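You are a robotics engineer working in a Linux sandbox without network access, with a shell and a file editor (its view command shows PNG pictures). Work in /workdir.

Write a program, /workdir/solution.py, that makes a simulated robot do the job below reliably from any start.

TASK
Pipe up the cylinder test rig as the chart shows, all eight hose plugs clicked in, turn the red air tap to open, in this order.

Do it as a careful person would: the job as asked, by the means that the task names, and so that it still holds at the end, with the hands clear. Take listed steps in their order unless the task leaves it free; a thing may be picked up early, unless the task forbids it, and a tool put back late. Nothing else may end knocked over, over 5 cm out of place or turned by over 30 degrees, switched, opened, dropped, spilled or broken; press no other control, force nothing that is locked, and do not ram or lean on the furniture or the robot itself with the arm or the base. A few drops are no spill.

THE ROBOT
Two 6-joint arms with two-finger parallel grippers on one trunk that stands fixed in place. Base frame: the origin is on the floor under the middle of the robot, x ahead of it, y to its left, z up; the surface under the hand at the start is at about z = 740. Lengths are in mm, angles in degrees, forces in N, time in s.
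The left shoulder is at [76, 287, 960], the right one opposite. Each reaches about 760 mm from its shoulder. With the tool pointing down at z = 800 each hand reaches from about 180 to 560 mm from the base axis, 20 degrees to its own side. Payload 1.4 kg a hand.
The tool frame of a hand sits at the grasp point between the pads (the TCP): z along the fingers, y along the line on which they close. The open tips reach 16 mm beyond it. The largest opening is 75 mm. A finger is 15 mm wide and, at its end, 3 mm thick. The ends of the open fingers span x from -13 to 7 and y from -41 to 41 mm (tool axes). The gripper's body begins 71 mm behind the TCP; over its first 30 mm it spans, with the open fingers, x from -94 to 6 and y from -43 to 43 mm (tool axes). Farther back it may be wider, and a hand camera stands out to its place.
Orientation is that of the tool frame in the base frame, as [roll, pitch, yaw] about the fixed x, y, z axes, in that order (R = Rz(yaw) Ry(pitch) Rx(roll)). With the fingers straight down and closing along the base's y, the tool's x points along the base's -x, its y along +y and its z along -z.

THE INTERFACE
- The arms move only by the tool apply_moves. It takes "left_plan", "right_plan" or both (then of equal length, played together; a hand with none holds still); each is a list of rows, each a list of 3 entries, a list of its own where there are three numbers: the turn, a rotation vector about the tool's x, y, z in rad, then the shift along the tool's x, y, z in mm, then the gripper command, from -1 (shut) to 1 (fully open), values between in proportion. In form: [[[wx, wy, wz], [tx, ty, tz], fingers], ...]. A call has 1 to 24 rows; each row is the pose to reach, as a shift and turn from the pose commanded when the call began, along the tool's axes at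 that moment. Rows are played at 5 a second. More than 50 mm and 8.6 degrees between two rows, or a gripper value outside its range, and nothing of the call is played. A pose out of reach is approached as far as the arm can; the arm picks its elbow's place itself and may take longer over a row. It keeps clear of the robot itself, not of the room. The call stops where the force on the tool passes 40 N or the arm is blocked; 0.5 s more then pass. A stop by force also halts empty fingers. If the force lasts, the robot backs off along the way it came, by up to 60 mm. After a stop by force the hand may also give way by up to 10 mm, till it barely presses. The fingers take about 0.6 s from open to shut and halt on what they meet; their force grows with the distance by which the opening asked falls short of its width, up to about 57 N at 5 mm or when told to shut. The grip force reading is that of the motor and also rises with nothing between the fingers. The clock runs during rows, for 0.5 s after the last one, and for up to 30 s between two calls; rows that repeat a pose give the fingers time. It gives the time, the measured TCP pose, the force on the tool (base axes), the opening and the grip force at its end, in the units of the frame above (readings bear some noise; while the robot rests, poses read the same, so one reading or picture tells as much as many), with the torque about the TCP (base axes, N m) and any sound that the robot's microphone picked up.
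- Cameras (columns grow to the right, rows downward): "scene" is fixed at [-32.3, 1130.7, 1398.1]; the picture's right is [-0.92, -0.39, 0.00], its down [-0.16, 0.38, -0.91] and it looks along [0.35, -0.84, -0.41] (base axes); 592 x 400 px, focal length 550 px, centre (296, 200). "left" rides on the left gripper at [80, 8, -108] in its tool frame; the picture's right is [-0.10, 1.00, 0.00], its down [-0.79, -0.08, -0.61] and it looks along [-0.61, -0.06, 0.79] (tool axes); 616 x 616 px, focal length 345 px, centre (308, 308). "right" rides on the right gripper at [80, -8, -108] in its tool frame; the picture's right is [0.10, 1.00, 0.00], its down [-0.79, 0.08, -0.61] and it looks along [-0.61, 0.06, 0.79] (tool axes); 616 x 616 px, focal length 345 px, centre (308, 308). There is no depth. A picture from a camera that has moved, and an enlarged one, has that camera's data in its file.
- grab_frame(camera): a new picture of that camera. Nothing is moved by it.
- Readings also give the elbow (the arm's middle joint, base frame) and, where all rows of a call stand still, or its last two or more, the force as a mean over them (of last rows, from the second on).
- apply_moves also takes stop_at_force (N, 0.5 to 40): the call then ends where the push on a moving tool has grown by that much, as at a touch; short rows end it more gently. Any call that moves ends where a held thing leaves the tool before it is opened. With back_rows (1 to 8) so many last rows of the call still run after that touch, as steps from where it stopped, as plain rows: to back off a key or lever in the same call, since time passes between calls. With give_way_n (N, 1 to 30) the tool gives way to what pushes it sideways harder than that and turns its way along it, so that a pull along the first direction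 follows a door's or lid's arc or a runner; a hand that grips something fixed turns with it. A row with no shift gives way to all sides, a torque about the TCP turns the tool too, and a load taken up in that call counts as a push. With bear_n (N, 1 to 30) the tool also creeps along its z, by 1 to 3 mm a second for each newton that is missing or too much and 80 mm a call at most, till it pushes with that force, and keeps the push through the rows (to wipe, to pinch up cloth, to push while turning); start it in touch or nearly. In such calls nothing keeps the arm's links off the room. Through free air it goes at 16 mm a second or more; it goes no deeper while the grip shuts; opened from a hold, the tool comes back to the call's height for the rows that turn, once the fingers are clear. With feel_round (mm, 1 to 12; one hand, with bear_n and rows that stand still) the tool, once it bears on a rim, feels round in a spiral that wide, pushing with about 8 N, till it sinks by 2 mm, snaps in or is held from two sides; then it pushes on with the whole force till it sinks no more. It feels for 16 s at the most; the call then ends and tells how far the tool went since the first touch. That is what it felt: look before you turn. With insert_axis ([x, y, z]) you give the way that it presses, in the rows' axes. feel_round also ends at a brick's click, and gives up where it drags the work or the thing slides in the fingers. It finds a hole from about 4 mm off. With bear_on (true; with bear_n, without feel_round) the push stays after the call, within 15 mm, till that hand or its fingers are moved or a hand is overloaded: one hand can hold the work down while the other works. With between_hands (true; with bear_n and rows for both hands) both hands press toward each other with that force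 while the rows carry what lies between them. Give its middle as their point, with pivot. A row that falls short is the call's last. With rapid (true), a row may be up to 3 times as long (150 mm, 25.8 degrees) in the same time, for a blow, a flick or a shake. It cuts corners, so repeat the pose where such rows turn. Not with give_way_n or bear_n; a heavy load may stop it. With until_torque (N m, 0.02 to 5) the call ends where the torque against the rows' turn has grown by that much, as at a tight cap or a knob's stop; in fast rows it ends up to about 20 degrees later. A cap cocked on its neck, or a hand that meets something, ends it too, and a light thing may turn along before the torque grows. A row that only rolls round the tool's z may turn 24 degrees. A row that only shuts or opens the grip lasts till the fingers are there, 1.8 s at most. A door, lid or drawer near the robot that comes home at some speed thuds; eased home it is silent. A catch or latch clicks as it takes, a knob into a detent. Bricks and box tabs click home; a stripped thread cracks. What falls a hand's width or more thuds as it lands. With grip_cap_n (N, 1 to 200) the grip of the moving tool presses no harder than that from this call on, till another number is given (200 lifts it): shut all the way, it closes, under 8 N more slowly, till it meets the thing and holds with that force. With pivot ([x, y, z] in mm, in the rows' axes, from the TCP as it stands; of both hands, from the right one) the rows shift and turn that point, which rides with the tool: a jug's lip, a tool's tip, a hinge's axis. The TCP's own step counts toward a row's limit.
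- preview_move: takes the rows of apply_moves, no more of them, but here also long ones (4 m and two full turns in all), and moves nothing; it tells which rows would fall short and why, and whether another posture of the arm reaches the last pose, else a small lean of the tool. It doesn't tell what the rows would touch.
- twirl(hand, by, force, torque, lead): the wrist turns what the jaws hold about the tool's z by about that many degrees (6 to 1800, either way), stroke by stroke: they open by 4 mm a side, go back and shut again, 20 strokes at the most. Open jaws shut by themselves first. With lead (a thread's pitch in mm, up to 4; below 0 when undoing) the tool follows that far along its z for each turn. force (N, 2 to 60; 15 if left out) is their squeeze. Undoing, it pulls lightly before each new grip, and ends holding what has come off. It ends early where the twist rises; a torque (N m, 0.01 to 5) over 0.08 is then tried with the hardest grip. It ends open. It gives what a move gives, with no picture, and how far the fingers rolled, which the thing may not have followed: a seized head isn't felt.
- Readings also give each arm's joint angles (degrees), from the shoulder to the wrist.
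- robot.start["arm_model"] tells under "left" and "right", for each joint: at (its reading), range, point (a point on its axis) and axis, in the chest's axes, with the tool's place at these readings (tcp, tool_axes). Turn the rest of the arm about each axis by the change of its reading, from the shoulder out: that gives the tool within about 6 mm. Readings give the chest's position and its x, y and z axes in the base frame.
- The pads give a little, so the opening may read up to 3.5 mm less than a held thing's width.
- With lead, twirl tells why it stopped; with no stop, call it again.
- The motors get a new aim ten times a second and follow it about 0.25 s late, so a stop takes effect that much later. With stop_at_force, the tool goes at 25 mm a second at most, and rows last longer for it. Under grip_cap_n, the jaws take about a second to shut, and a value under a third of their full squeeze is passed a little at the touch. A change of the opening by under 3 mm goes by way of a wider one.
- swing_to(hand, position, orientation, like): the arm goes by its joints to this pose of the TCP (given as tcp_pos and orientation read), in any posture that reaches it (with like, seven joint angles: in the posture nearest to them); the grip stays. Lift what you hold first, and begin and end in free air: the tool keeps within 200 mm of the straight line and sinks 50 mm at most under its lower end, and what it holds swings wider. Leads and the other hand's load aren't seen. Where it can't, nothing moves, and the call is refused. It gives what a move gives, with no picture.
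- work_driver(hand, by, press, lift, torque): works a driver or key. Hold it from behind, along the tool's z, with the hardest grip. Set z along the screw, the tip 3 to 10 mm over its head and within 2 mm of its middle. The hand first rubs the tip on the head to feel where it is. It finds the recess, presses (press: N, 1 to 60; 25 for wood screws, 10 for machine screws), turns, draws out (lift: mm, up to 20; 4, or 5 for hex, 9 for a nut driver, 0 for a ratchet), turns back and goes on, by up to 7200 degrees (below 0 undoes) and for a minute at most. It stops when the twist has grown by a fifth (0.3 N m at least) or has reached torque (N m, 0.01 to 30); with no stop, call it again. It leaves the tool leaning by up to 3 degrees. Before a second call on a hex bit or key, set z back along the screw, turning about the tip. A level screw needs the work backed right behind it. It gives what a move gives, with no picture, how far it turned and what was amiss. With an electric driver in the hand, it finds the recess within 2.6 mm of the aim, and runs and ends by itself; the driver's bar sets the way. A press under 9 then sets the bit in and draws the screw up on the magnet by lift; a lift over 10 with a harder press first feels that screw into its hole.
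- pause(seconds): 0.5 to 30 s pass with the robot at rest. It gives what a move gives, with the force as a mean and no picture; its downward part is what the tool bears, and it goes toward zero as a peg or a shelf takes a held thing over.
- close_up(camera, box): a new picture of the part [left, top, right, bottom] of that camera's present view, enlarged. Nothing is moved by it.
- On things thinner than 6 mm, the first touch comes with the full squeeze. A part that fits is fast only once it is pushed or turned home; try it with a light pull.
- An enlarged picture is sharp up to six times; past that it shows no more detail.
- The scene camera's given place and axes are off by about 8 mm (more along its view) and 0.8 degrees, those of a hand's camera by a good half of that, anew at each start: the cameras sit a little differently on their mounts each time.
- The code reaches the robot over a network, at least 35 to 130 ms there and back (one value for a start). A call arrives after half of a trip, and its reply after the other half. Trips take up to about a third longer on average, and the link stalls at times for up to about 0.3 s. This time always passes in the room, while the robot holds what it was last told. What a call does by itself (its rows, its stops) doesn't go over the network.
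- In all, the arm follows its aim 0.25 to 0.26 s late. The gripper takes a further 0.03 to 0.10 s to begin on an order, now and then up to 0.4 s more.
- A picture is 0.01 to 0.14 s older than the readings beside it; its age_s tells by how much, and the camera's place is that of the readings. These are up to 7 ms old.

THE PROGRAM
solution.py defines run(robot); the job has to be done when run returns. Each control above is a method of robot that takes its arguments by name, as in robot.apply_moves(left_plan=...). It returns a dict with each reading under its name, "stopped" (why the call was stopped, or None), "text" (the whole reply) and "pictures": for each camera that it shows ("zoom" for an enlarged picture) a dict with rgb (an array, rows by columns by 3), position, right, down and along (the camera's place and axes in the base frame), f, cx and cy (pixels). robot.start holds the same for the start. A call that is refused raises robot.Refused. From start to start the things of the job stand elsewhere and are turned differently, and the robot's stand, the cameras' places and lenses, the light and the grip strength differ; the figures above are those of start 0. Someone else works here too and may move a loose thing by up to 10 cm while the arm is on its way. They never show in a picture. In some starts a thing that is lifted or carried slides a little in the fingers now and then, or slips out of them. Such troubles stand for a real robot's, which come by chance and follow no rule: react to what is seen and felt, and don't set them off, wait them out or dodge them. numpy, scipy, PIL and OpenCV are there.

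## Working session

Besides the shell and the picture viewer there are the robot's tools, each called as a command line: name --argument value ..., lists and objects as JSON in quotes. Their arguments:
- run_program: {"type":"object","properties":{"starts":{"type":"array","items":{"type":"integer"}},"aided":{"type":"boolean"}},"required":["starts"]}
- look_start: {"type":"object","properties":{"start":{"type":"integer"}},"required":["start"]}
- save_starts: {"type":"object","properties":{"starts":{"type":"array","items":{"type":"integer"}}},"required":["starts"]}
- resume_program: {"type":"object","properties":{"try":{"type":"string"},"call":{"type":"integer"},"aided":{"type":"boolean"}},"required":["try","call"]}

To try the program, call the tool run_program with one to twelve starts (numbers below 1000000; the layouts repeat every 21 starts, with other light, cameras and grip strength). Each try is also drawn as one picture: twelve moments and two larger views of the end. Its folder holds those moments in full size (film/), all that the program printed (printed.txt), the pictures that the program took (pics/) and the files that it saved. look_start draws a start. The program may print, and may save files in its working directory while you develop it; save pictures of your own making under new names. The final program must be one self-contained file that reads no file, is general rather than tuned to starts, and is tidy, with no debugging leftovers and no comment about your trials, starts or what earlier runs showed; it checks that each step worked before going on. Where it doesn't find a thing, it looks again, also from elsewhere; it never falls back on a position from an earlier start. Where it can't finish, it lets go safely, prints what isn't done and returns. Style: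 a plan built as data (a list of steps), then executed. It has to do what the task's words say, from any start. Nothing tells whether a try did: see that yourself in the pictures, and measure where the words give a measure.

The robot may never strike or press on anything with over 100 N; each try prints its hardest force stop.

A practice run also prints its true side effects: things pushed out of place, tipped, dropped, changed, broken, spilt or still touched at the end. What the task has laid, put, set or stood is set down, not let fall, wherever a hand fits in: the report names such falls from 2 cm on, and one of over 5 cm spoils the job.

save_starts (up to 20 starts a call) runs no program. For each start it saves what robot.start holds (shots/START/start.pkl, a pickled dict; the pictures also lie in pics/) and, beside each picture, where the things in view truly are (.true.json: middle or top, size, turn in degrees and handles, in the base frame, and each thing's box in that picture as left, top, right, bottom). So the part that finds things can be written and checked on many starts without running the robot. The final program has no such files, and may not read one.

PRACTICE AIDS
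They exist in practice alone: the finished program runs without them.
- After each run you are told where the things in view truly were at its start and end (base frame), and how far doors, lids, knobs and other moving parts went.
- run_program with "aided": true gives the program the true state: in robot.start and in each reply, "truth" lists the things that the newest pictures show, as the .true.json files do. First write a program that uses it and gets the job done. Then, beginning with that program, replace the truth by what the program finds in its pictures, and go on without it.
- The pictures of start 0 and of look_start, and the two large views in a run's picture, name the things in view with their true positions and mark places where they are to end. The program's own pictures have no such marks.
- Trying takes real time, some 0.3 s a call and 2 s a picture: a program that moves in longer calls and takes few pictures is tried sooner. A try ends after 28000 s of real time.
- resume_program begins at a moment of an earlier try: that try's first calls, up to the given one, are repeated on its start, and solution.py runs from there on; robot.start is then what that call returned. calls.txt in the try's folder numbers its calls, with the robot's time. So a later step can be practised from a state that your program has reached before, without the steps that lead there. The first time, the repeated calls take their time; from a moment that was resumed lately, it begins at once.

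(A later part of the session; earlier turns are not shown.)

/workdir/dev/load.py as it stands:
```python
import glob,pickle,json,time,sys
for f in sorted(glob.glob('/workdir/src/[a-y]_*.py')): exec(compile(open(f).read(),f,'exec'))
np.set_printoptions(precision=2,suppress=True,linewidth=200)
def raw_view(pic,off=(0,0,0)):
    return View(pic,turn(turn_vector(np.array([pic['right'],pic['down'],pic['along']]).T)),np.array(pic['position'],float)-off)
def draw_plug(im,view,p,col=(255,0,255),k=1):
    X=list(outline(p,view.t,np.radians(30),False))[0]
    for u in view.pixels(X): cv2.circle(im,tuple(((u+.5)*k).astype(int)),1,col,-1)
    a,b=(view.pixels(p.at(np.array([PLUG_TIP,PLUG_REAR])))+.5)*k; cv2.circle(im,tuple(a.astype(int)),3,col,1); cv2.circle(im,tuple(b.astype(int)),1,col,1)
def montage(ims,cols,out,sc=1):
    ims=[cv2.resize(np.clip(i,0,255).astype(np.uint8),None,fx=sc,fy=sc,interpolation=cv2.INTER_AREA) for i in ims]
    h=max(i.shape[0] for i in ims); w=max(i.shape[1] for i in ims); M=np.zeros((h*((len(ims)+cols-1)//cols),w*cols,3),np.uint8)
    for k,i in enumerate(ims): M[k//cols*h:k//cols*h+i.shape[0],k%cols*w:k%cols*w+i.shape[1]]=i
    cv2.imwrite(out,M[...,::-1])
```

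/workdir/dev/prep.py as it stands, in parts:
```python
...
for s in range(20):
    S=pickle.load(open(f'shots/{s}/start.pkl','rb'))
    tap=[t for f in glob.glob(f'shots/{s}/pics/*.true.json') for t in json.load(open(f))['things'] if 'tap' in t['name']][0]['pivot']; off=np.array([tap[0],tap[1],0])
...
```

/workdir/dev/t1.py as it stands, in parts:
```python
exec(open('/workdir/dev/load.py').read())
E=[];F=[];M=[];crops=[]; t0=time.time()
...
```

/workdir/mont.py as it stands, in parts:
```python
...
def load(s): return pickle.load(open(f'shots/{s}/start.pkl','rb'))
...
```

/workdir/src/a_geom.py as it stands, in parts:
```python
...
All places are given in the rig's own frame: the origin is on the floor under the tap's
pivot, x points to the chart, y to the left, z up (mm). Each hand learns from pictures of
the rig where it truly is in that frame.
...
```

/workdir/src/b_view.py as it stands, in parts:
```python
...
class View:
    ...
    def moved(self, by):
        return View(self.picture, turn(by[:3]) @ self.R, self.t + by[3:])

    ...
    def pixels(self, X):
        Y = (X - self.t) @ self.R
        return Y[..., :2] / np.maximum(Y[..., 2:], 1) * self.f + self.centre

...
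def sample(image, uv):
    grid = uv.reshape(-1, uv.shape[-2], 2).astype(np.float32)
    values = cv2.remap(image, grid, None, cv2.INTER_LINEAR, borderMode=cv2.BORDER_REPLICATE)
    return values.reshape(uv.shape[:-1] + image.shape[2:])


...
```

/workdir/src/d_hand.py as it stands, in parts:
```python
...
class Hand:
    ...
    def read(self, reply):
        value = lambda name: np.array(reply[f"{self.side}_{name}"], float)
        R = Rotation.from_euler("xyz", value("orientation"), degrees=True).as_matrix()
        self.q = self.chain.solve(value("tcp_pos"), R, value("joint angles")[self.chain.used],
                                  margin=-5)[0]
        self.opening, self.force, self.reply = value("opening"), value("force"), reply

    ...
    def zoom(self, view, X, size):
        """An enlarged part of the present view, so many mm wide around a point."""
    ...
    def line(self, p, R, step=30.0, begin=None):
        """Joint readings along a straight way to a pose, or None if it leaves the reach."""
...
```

```bash
cd /workdir && ls runs/012_start0/film runs/012_start0/pics | grep -v json | tr '\n' ' '; cat runs/012_start0/log.txt | cut -c1-200 | tail -70; cat shots/0/pics/000_scene.true.json | head -c 2500
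```

```text
runs/012_start0/film: 00_0s.png 01_12s.png 02_25s.png 03_43s.png 04_53s.png 05_66s.png 06_76s.png 07_88s.png 08_99s.png 09_119s.png 10_133s.png 11_146s.png  runs/012_start0/pics: 000_left.png 000_right.png 000_scene.png 003_left.png 006_left.png 008_left.png 011_left.png 013_left.png 015_left.png 016_zoom.png 024_left.png 034_left.png 035_zoom.png 036_left.png 039_left.png 040_zoom.png 041_left.png 055_left.png 056_zoom.png 058_left.png 059_zoom.png 062_left.png 063_zoom.png 074_left.png 078_zoom.png 080_zoom.png 082_left.png 083_zoom.png 085_left.png 092_left.png 093_zoom.png 094_left.png 108_left.png 112_zoom.png 113_left.png 121_left.png 128_zoom.png 134_left.png 135_zoom.png 136_left.png 143_left.png 144_zoom.png 145_left.png 158_left.png 159_zoom.png 160_left.png lifted [-4.1 -0.6 10.8 63.3 -0.2]
#22 t32 carry l [-99.2 271.6 943.1] [-64.8  62.8  -0.4] F [ 2.9 -0.7 -0.1] op 12.8 err [ 0.1  1.  -1.6] [0.4 0.4 0.2]
    settle [-1.3 -0.6  1.3] [ 0.7  0.8 -0.3] [ 0.7 -0.6 -0.3] [-1.1 -0.1 -2. ] [-0.1  0.4  0.2]
#27 t37 hov l [-79.4 241.1 864.9] [-65.   63.3  -0.1] F [-0.5 -0.7 -4. ] op 12.8 err [-0.1  0.4  0.2] [ 0.1 -0.   0. ]
  agree 154 prior [-4.1 -0.6 10.8] fit [(array([-0.5, -0.7, 12. ]), np.float64(64.9), 0.92, 0.61)]
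   [-74. 233. 855.]y26t1 [-114.  205.  796.]y29t12 model [-74.6 230.5 858.2]
#32 t40 hov l [-80.4 238.7 830.3] [-65.   63.2  -0.4] F [-0.2 -0.4  0.9] op 12.8 err [-0.5  0.6 -0.6] [0.1 0.2 0. ]
  agree 56 prior [-0.3  1.  10.4] fit [(array([ 0.4, -0.6, 10.6]), np.float64(63.2), 0.96, 0.65)]
   [-76. 230. 822.]y26t1 [-114.  205.  773.]y28t12 model [-75.6 230.6 821.3]
  enter [ 0.4  0.9 -4.4] [-1.2 -0.8  4.3] [-64.9  63.    0.4]
  F 10 [ -0.5   1.9 -10.4] [ 1.5 -2.7  9. ] [-64.8  62.3   0.5]
   # 38 apply_moves   {'heard': 'snap'}
  F 16 [ -2.2   2.2 -17.9] [ 1.7 -0.4 14.2] [-64.7  62.   -0.1]
  rest [  0.9   1.  -13.4] [-0.7 -1.  -1.3]
  pull 5 [  1.4   0.4 -12.2] [ 1.7 -0.3 -4.6]
  pull 10 [  1.8  -0.1 -11.2] [-0.6  0.6 -8.5]
  rest [  0.6   0.9 -13.4] [ 0.4 -1.2 -1.3]
inserted True [-75. 230. 806.]y26t1 [-114.  205.  773.]y28t12
released [-75. 230. 806.]y26t1 [-114.  205.  773.]y28t12
#48 t57 go l [-178.1  229.6  856.4] [-29.8  35.5   0.1] F [1.3 0.7 0.5] op 32.0 err [ 0.1 -1.2  3.3] [-0.1 -0.5  0.2]
  P2 agree 235 [(array([-114.4,  205.5,  771.8]), array([-18.6,  -8.5,  97.9]), 0.77, 0.89), (array([-101. ,  235.1,  773.4]), array([11.7, -2.6, 99.3]), 0.67, 0.25)] [-75. 230. 806.]y26t1 [-114.  205
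#51 t60 go l [-169.3  202.5  826.3] [-5.2 44.7 -0. ] F [0.2 0.2 2.3] op 32.0 err [-0.7  0.3 -2. ] [ 0.   0.3 -0.2]
  P2 agree 109 [] [-75. 230. 806.]y26t1 [-114.  205.  773.]y28t12
    settle [-2.2  1.2 -0. ] [ 2.1 -0.8  1. ] [-0.5  0.4 -0.7]
    settle [ 1.  -2.   0.8] [-1.1  2.3 -0.9] [ 1.5 -1.6 -0.3] [-2.3  1.4  0.1] [ 2.4 -0.6  1.9]
#62 t70 at P2 l [-121.3  205.1  779.4] [-4.5 60.7  5.9] F [-1.9 -0.6  1.6] op 34.0 err [ 2.4 -0.6  1.9] [ 0.  -0.2 -0. ]
[-75. 230. 806.]y26t1 [-110.  203.  773.]y35t9
shut 13.2 [-75. 230. 806.]y26t1 [-109.  203.  773.]y22t7
#69 t76 hov l [ -5.2 175.5 866.9] [-0.1 50.1 -0.2] F [-4.3  1.6 -0.2] op 13.2 err [ 0.2  0.5 -0.9] [-0.2  0.1 -0.1]
  agree 158 prior [-0.1  0.   6.9] fit [(array([-1.4, -0. ,  7.8]), np.float64(50.5), 0.67, 0.48)]
   [-74. 230. 806.]y26t2 [  4. 173. 858.]y27t5 model [  0.3 174.9 857.9]
    settle [ 1.8 -1.3  3.4] [ 0.7  1.6 -0.6] [-0.7 -1.3 -0.9] [-0.2  0.7 -1.2] [0.3 0.7 0.1]
#77 t82 hov l [ -8.7 177.6 830.8] [ 0.2 50.2  0.2] F [-1.1  0.8 -1.7] op 13.2 err [0.3 0.7 0.1] [ 0.2 -0.   0.2]
  agree 162 prior [-2.6 -1.9  9.6] fit []
   [-74. 230. 806.]y26t2 [  1. 177. 821.]y28t5 model [  0.2 175.8 821.9]
  enter [-0.1 -0.9 -4.4] [ 0.4 -0.9  4.8] [ 0.  50.4 -0.5]
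  F 10 [ -2.1  -1.2 -10.3] [0.3 0.3 9. ] [-0.2 49.7 -0.4]
  F 16 [ -4.7  -2.  -14.9] [-3.2  1.  17.2] [-0.4 49.2 -0.4]
   # 84 apply_moves STOP: stopped in row 3 (left hand): the arm was blocked; the commanded pose is now the measured one {'heard': 'snap'}
  F 21 [ -0.2  -2.5 -13.5] [-2.4  1.7  4.5] [-0.1 51.  -0.2]
  rest [  0.4  -0.8 -13.3] [-2.9  0.8  1.1]
  pull 5 [  1.6  -0.4 -11.6] [-3.1  0.3 -1.4]
  pull 10 [ 2.8 -0.2 -9.8] [-2.6  0.3 -5.6]
  rest [  0.2  -1.2 -13.2] [-4.3  0.1  4.1]
inserted True [-74. 230. 806.]y26t2 [  2. 175. 807.]y28t6
released [-74. 230. 806.]y26t2 [ -1. 175. 807.]y32t3
#94 t102 go l [-173.7  401.4  944.6] [-1.2 -1.   2.2] F [-5.5 -2.  -1.8] op 32.0 err [ 6.3  1.4 -5.4] [ 2.2  1.  -1.2]
#97 t104 go l [-170.5  455.9  863.1] [ -9.1 -26.9   0.5] F [-4.3 -0.7  0.3] op 36.8 err [-2.9  1.8  4.1] [ 0.5 -0.2 -0.1]
picked [-2.8  0.6 10.7 62.7  0.1]
lifted [-2.   0.8 12.2 63.1  0.2]
#105 t116 carry l [-202.9  331.4  951.5] [-10.8  62.3  -0.6] F [0.7 0.7 1.5] op 12.8 err [-1.2  0.1  0.2] [-0.7  0.9 -0.8]
    settle [-3.4  2.8  2. ] [-1.   0.1 -1.1] [1.4 0.6 1. ] [ 0.5 -1.9  1.5] [-1.2  0.2 -1.2]
#113 t125 hov l [-87.2 144.5 866.1] [-25.4  63.1   0.2] F [-1.  -0.5  1.4] op 12.8 err [-1.2  0.2 -1.2] [-0.  -0.1 -0.4]
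  agree 139 prior [-2.   0.8 12.2] fit [(array([-0.6, -0.9, 12.7]), np.float64(63.8), 0.86, 0.48)]
   [-79. 140. 857.]y65t1 [-95.  87. 788.]y68t12 model [-76.2 140.1 857.8]
    settle [-1.9  2.2 -0. ] [ 0.3 -2.   1.5] [ 1.   2.7 -1.6] [-0.3 -3.   0.2] [ 0.2  1.  -0.1]
#121 t131 hov l [-83.  145.3 831. ] [-25.   62.9   0.2] F [ 1.5 -1.  -2.7] op 12.8 err [ 0.2  1.  -0.1] [-0.   0.1  0. ]
  agree 48 prior [-0.1 -0.5 10.3] fit [(array([ 0.9, -0.3, 10.4]), np.float64(63.6), 0.91, 0.52)]
   [-75. 140. 821.]y65t1 [-92.  91. 773.]y68t11 model [-74.8 141.  821.9]
  enter [-1.6 -1.3 -3.8] [ 1.7 -1.6  1.4] [-25.2  63.   -0. ]
  F 10 [ -3.3  -1.1 -10.3] [ 3.2 -2.3  7.2] [-25.3  62.2  -0. ]
   # 127 apply_moves STOP: stopped in row 3 (left hand): the arm was blocked; the commanded pose is now the measured one {'heard': 'snap'}
  F 16 [ -0.8  -1.5 -12.2] [0.2 0.6 1.9] [-25.8  63.4   0.5]
  rest [ -0.   -0.1 -12.5] [-2.8  1.5  4. ]
  pull 5 [  1.3   0.  -10.7] [-3.1  2.2 -1.4]
   # 130 apply_moves STOP: stopped in row 4 (left hand): the arm was blocked; the commanded pose is now the measured one {}
  pull 10 [  0.3   0.1 -11.9] [-0.8 -0.6  0.7]
  rest [  1.    0.5 -11.5] [-1.9  0.8  1.5]
inserted True [-75. 140. 807.]y66t1 [-92.  91. 773.]y68t11
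released [-75. 140. 807.]y66t1 [-92.  91. 773.]y68t11
{"time_s": 0.0, "things": [{"name": "yellow air hose", "centre": [432.0, 359.0, 744.0], "corners": [[359.0, 344.0, 748.0], [483.0, 333.0, 743.0], [488.0, 368.0, 743.0], [367.0, 397.0, 748.0]], "top_z": 748.0, "box": [205, 304, 269, 336]}, {"name": "yellow hose plug", "centre": [346.0, 400.0, 748.0], "size": [14.0, 16.0, 46.0], "yaw": 81.0, "tilt": 90, "foot_top_z": [740.0, 756.0], "box": [252, 333, 274, 345]}, {"name": "yellow hose plug", "centre": [337.0, 347.0, 748.0], "size": [14.0, 16.0, 46.0], "yaw": 81.0, "tilt": 90, "foot_top_z": [740.0, 756.0], "box": [268, 318, 290, 329]}, {"name": "blue air hose", "centre": [396.0, 261.0, 744.0], "corners": [[327.0, 290.0, 748.0], [325.0, 236.0, 748.0], [442.0, 238.0, 743.0], [448.0, 283.0, 743.0]], "top_z": 748.0, "box": [242, 284, 306, 310]}, {"name": "blue hose plug", "centre": [305.0, 291.0, 748.0], "size": [14.0, 16.0, 46.0], "yaw": 88.0, "tilt": 90, "foot_top_z": [740.0, 756.0], "box": [294, 306, 316, 316]}, {"name": "blue hose plug", "centre": [303.0, 237.0, 748.0], "size": [14.0, 16.0, 46.0], "yaw": 88.0, "tilt": 90, "foot_top_z": [740.0, 756.0], "box": [305, 293, 326, 302]}, {"name": "yellow air hose", "centre": [396.0, -195.0, 744.0], "corners": [[321.0, -197.0, 748.0], [441.0, -230.0, 743.0], [452.0, -196.0, 743.0], [339.0, -146.0, 748.0]], "top_z": 748.0, "box": [320, 202, 365, 220]}, {"name": "yellow hose plug", "centre": [318.0, -139.0, 748.0], "size": [14.0, 16.0, 46.0], "yaw": 71.0, "tilt": 90, "foot_top_z": [740.0, 756.0], "box": [353, 217, 369, 225]}, {"name": "yellow hose plug", "centre": [300.0, -190.0, 748.0], "size": [14.0, 16.0, 46.0], "yaw": 71.0, "tilt": 90, "foot_top_z": [740.0, 756.0], "box": [365, 211, 380, 218]}, {"name": "blue air hose", "centre":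 [554.0, -289.0, 744.0], "corners": [[479.0, -291.0, 748.0], [591.0, -324.0, 743.0], [610.0, -283.0, 743.0], [497.0, -240.0, 748.0]], "top_z": 748.0, "box": [282, 183, 323, 198]}, {"name": "blue hose plug", "centre": [477.0, -233.0, 748.0], "size": [14.0, 16.0, 46.0], "yaw": 71.0, "tilt": 90, "foot_top_z": [740.0, 756.0], "box": [311, 195, 324, 202]}, {"name": "blue hose plug", "centre": [459.0, -284.0, 748.0], "size": [14.0, 16.0, 46.0], "yaw": 70.0, "tilt": 90, "foot_top_z": [740.0, 756.0], "box": [323, 190, 336, 197]}, {"name": "red air tap", "centre": [516.0, -55.0, 796.0], "handles": [[519.0, -55.0, 800.0]], "moves": "turns", "axis": [0.0, 0.0, 1.0], "pivot": [519.0, -55.0, 780.0], "now": 0.0, "shut_open": [0.0, -90.0], "box": [272, 200
```

View /workdir/runs/012_start0/film.png

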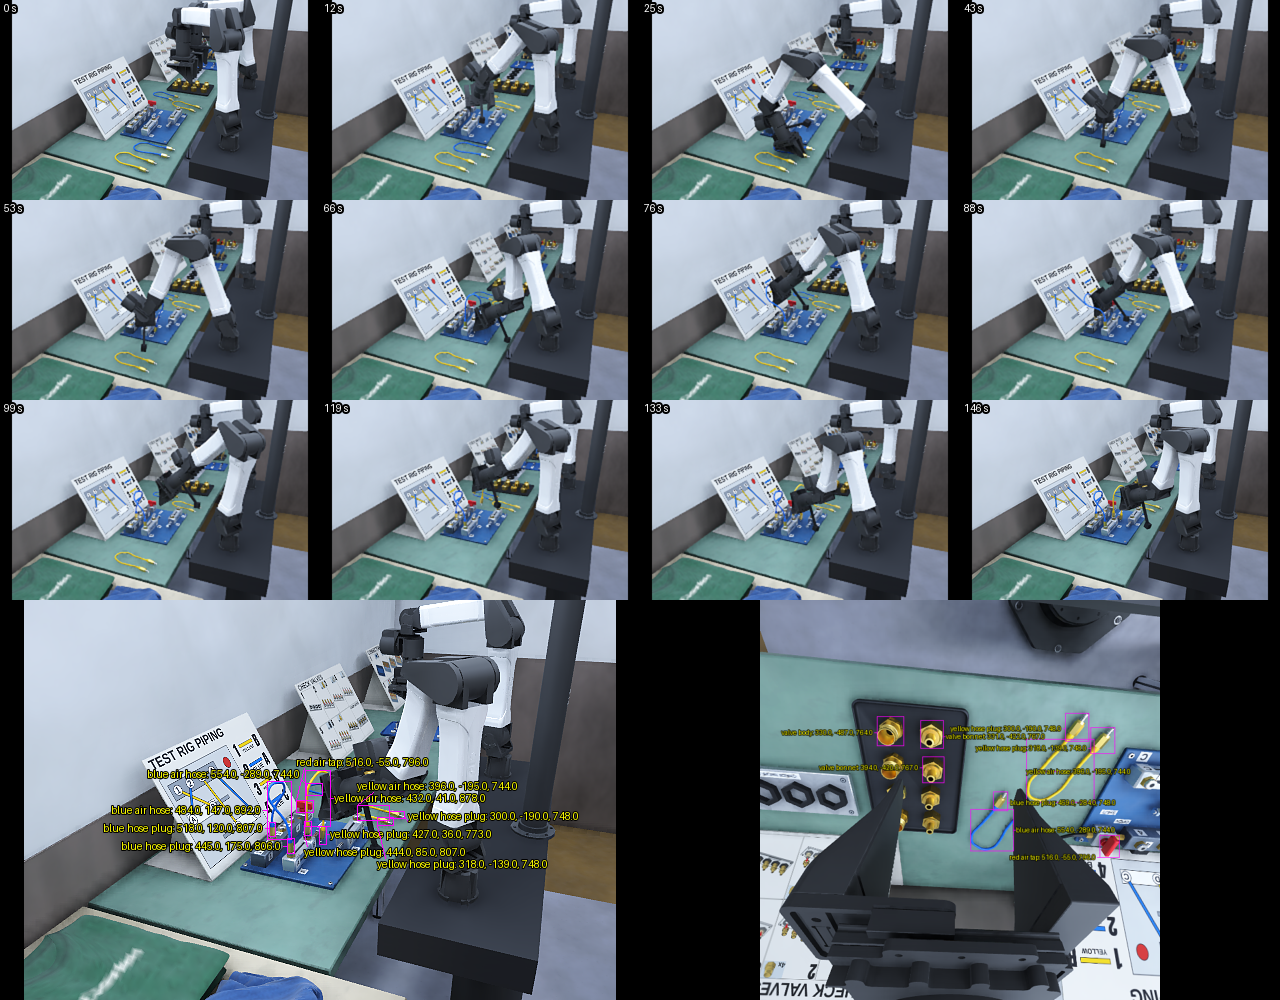

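```bash
cd /workdir && ls runs/007_start0/pics | grep png | tr '\n' ' '; cat mm.py; python3 mm.py view/a.png 3 0.7 runs/012_start0/pics/{056,083,113,128,159}_*.png runs/012_start0/pics/160_left.png; ls runs/012_start0/pics/*zoom.json | head -30; python3 - <<E
import json,glob
for f in sorted(glob.glob('runs/012_start0/pics/*zoom.json')):
    j=json.load(open(f)); print(f[-13:],j.get('position'))
E
```

```text
000_left.png 000_right.png 000_scene.png 003_left.png 006_left.png 008_left.png 011_left.png 013_left.png 015_left.png 019_right.png 022_right.png 024_right.png 027_right.png 029_right.png 036_right.png 037_zoom.png 039_right.png 040_zoom.png 045_right.png 046_zoom.png 048_right.png 049_zoom.png 054_right.png 055_zoom.png 058_right.png 059_zoom.png import sys,cv2,numpy as np
# usage: mm.py out cols scale files...
out,cols,sc=sys.argv[1],int(sys.argv[2]),float(sys.argv[3]); ims=[]
for f in sys.argv[4:]:
    i=cv2.imread(f); i=cv2.resize(i,None,fx=sc,fy=sc,interpolation=cv2.INTER_AREA); cv2.putText(i,f.split('/')[-1][:-4],(3,14),0,0.5,(0,0,255),1); ims.append(i)
h=max(i.shape[0] for i in ims); w=max(i.shape[1] for i in ims)
M=np.zeros((h*((len(ims)+cols-1)//cols),w*cols,3),np.uint8)
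for k,i in enumerate(ims): M[k//cols*h:k//cols*h+i.shape[0],k%cols*w:k%cols*w+i.shape[1]]=i
cv2.imwrite(out,M)
runs/012_start0/pics/016_zoom.json
runs/012_start0/pics/035_zoom.json
runs/012_start0/pics/040_zoom.json
runs/012_start0/pics/056_zoom.json
runs/012_start0/pics/059_zoom.json
runs/012_start0/pics/063_zoom.json
runs/012_start0/pics/078_zoom.json
runs/012_start0/pics/080_zoom.json
runs/012_start0/pics/083_zoom.json
runs/012_start0/pics/093_zoom.json
runs/012_start0/pics/112_zoom.json
runs/012_start0/pics/128_zoom.json
runs/012_start0/pics/135_zoom.json
runs/012_start0/pics/144_zoom.json
runs/012_start0/pics/159_zoom.json
016_zoom.json [-32.3, 1130.7, 1398.1]
035_zoom.json [400.3, 309.0, 846.3]
040_zoom.json [398.7, 306.5, 812.7]
056_zoom.json [-32.3, 1130.7, 1398.1]
059_zoom.json [238.9, 244.9, 900.9]
063_zoom.json [219.0, 166.7, 850.9]
078_zoom.json [-32.3, 1130.7, 1398.1]
080_zoom.json [-32.3, 1130.7, 1398.1]
083_zoom.json [380.9, 130.5, 878.9]
093_zoom.json [377.2, 131.6, 842.3]
112_zoom.json [-32.3, 1130.7, 1398.1]
128_zoom.json [-32.3, 1130.7, 1398.1]
135_zoom.json [319.7, 153.5, 849.3]
144_zoom.json [323.0, 153.0, 814.4]
159_zoom.json [-32.3, 1130.7, 1398.1]
```

```bash
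cd /workdir && python3 mm.py view/a.png 3 0.85 runs/012_start0/pics/{056,078,080,112,128,159}_zoom.png;  python3 mm.py view/b.png 3 0.7 runs/007_start0/pics/{036,039,045,048,054,058}_right.png
```

```text
(no output)
```

View /workdir/view/a.png

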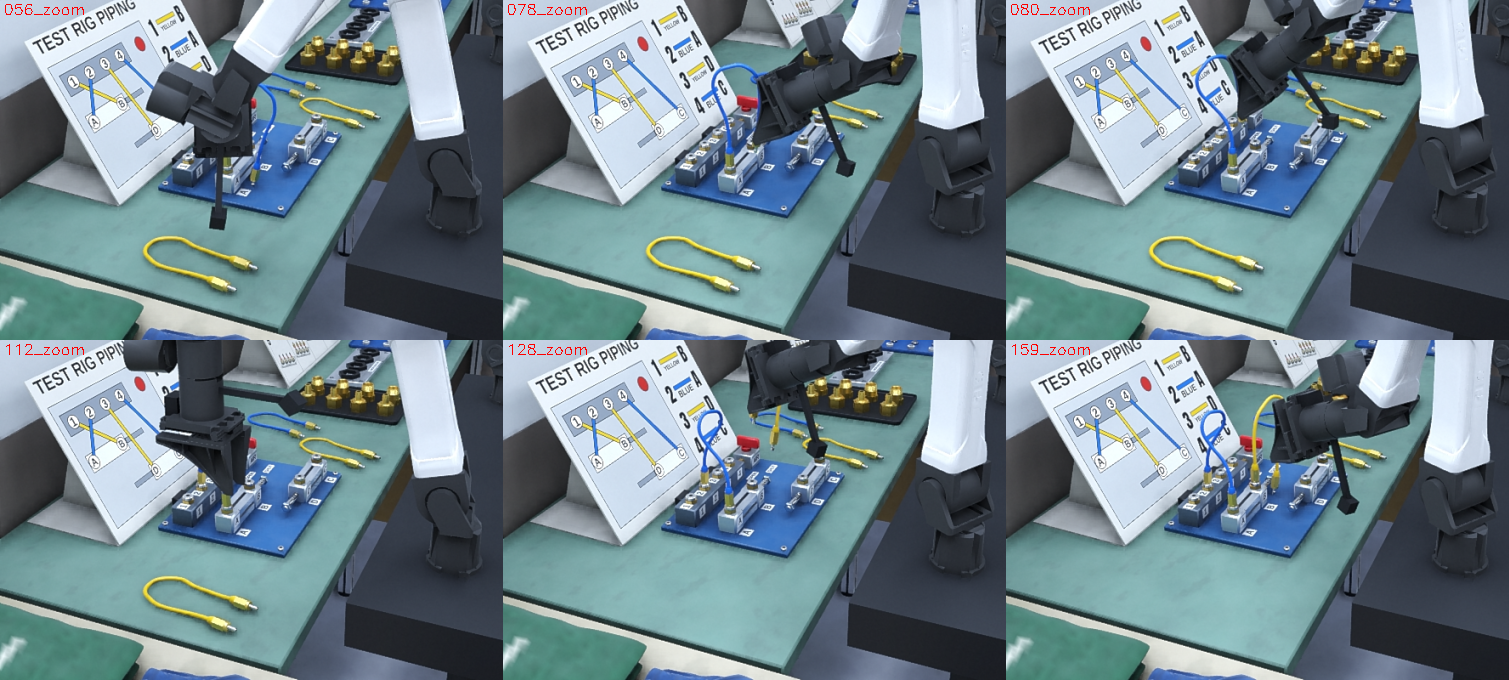

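View /workdir/view/b.png

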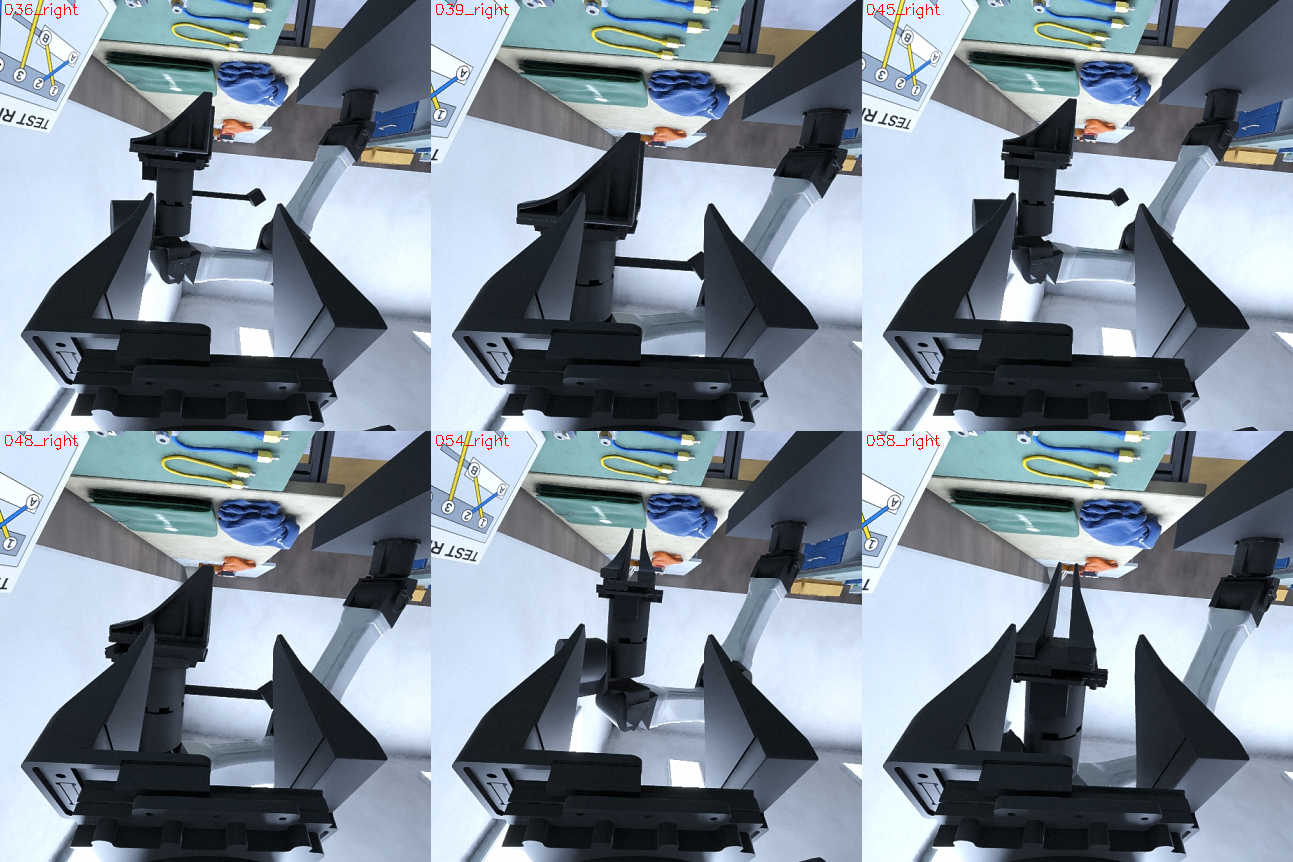

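```bash
cd /workdir && cat > dev/t3.py <<'E'
exec(open('/workdir/dev/load.py').read())
ims=[]
for s in (0,2,5,9,12,17,18,19):
    S=pickle.load(open(f'shots/{s}/start.pkl','rb')); T=json.load(open(f'shots/{s}/pics/000_scene.true.json'))['things']
    tap=[t for t in T if 'tap' in t['name']][0]['pivot']; off=np.array([tap[0],tap[1],0.])
    v=raw_view(S['pictures']['scene'],off)
    ps=[t for t in T if 'plug' in t['name']]; X=np.array([t['centre'] for t in ps])-off; uv=np.array([[(t['box'][0]+t['box'][2])/2,(t['box'][1]+t['box'][3])/2] for t in ps])
    r=least_squares(lambda b:np.r_[(v.moved(b).pixels(X)-uv).ravel(),b[3:]/8],np.zeros(6),x_scale=[.01]*3+[8]*3); v=v.moved(r.x)
    xs,ys=np.meshgrid(np.arange(250,-400,-2.),np.arange(750,-550,-2.),indexing='ij'); G=np.dstack([xs,ys,xs*0+740])
    im=sample(v.rgb.astype(np.float32),v.pixels(G)).astype(np.uint8).copy()
    P=lambda x,y:(int((750-y)/2),int((250-x)/2))
    for y in range(-500,701,100): cv2.line(im,P(250,y),P(235,y),(255,0,0),1); cv2.putText(im,str(y),P(210,y+30),0,.35,(255,0,0),1)
    cv2.line(im,P(45,-95),P(45,325),(255,0,255),1); cv2.line(im,P(-400,-335),P(100,-335),(255,0,255),1); cv2.line(im,P(-400,540),P(100,540),(255,0,255),1); cv2.line(im,P(225-tap[0],700),P(225-tap[0],-500),(255,255,0),1)
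    cv2.putText(im,str(s),(5,310),0,.7,(255,0,0),2); ims.append(im)
montage(ims,2,'view/a.png')
E
python3 dev/t3.py
```

```text
Traceback (most recent call last):
  File "/workdir/dev/t3.py", line 7, in <module>
    ps=[t for t in T if 'plug' in t['name']]; X=np.array([t['centre'] for t in ps])-off; uv=np.array([[(t['box'][0]+t['box'][2])/2,(t['box'][1]+t['box'][3])/2] for t in ps])
                                                                                                        ~^^^^^^^
KeyError: 'box'
```

View /workdir/view/a.png

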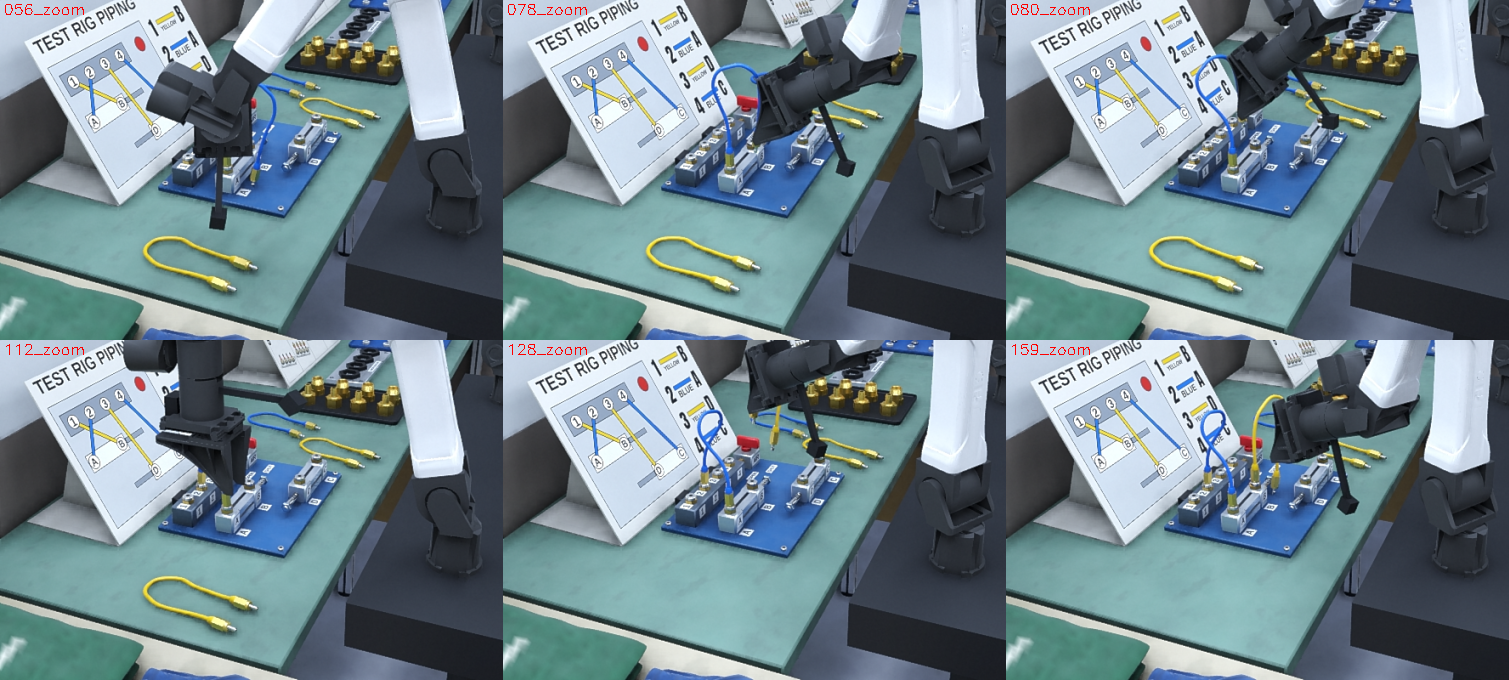

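```bash
cd /workdir && sed -i "s/if 'plug' in t\['name'\]\]; X/if 'plug' in t['name'] and 'box' in t]; X/" dev/t3.py && python3 dev/t3.py
```

```text
(no output)
```

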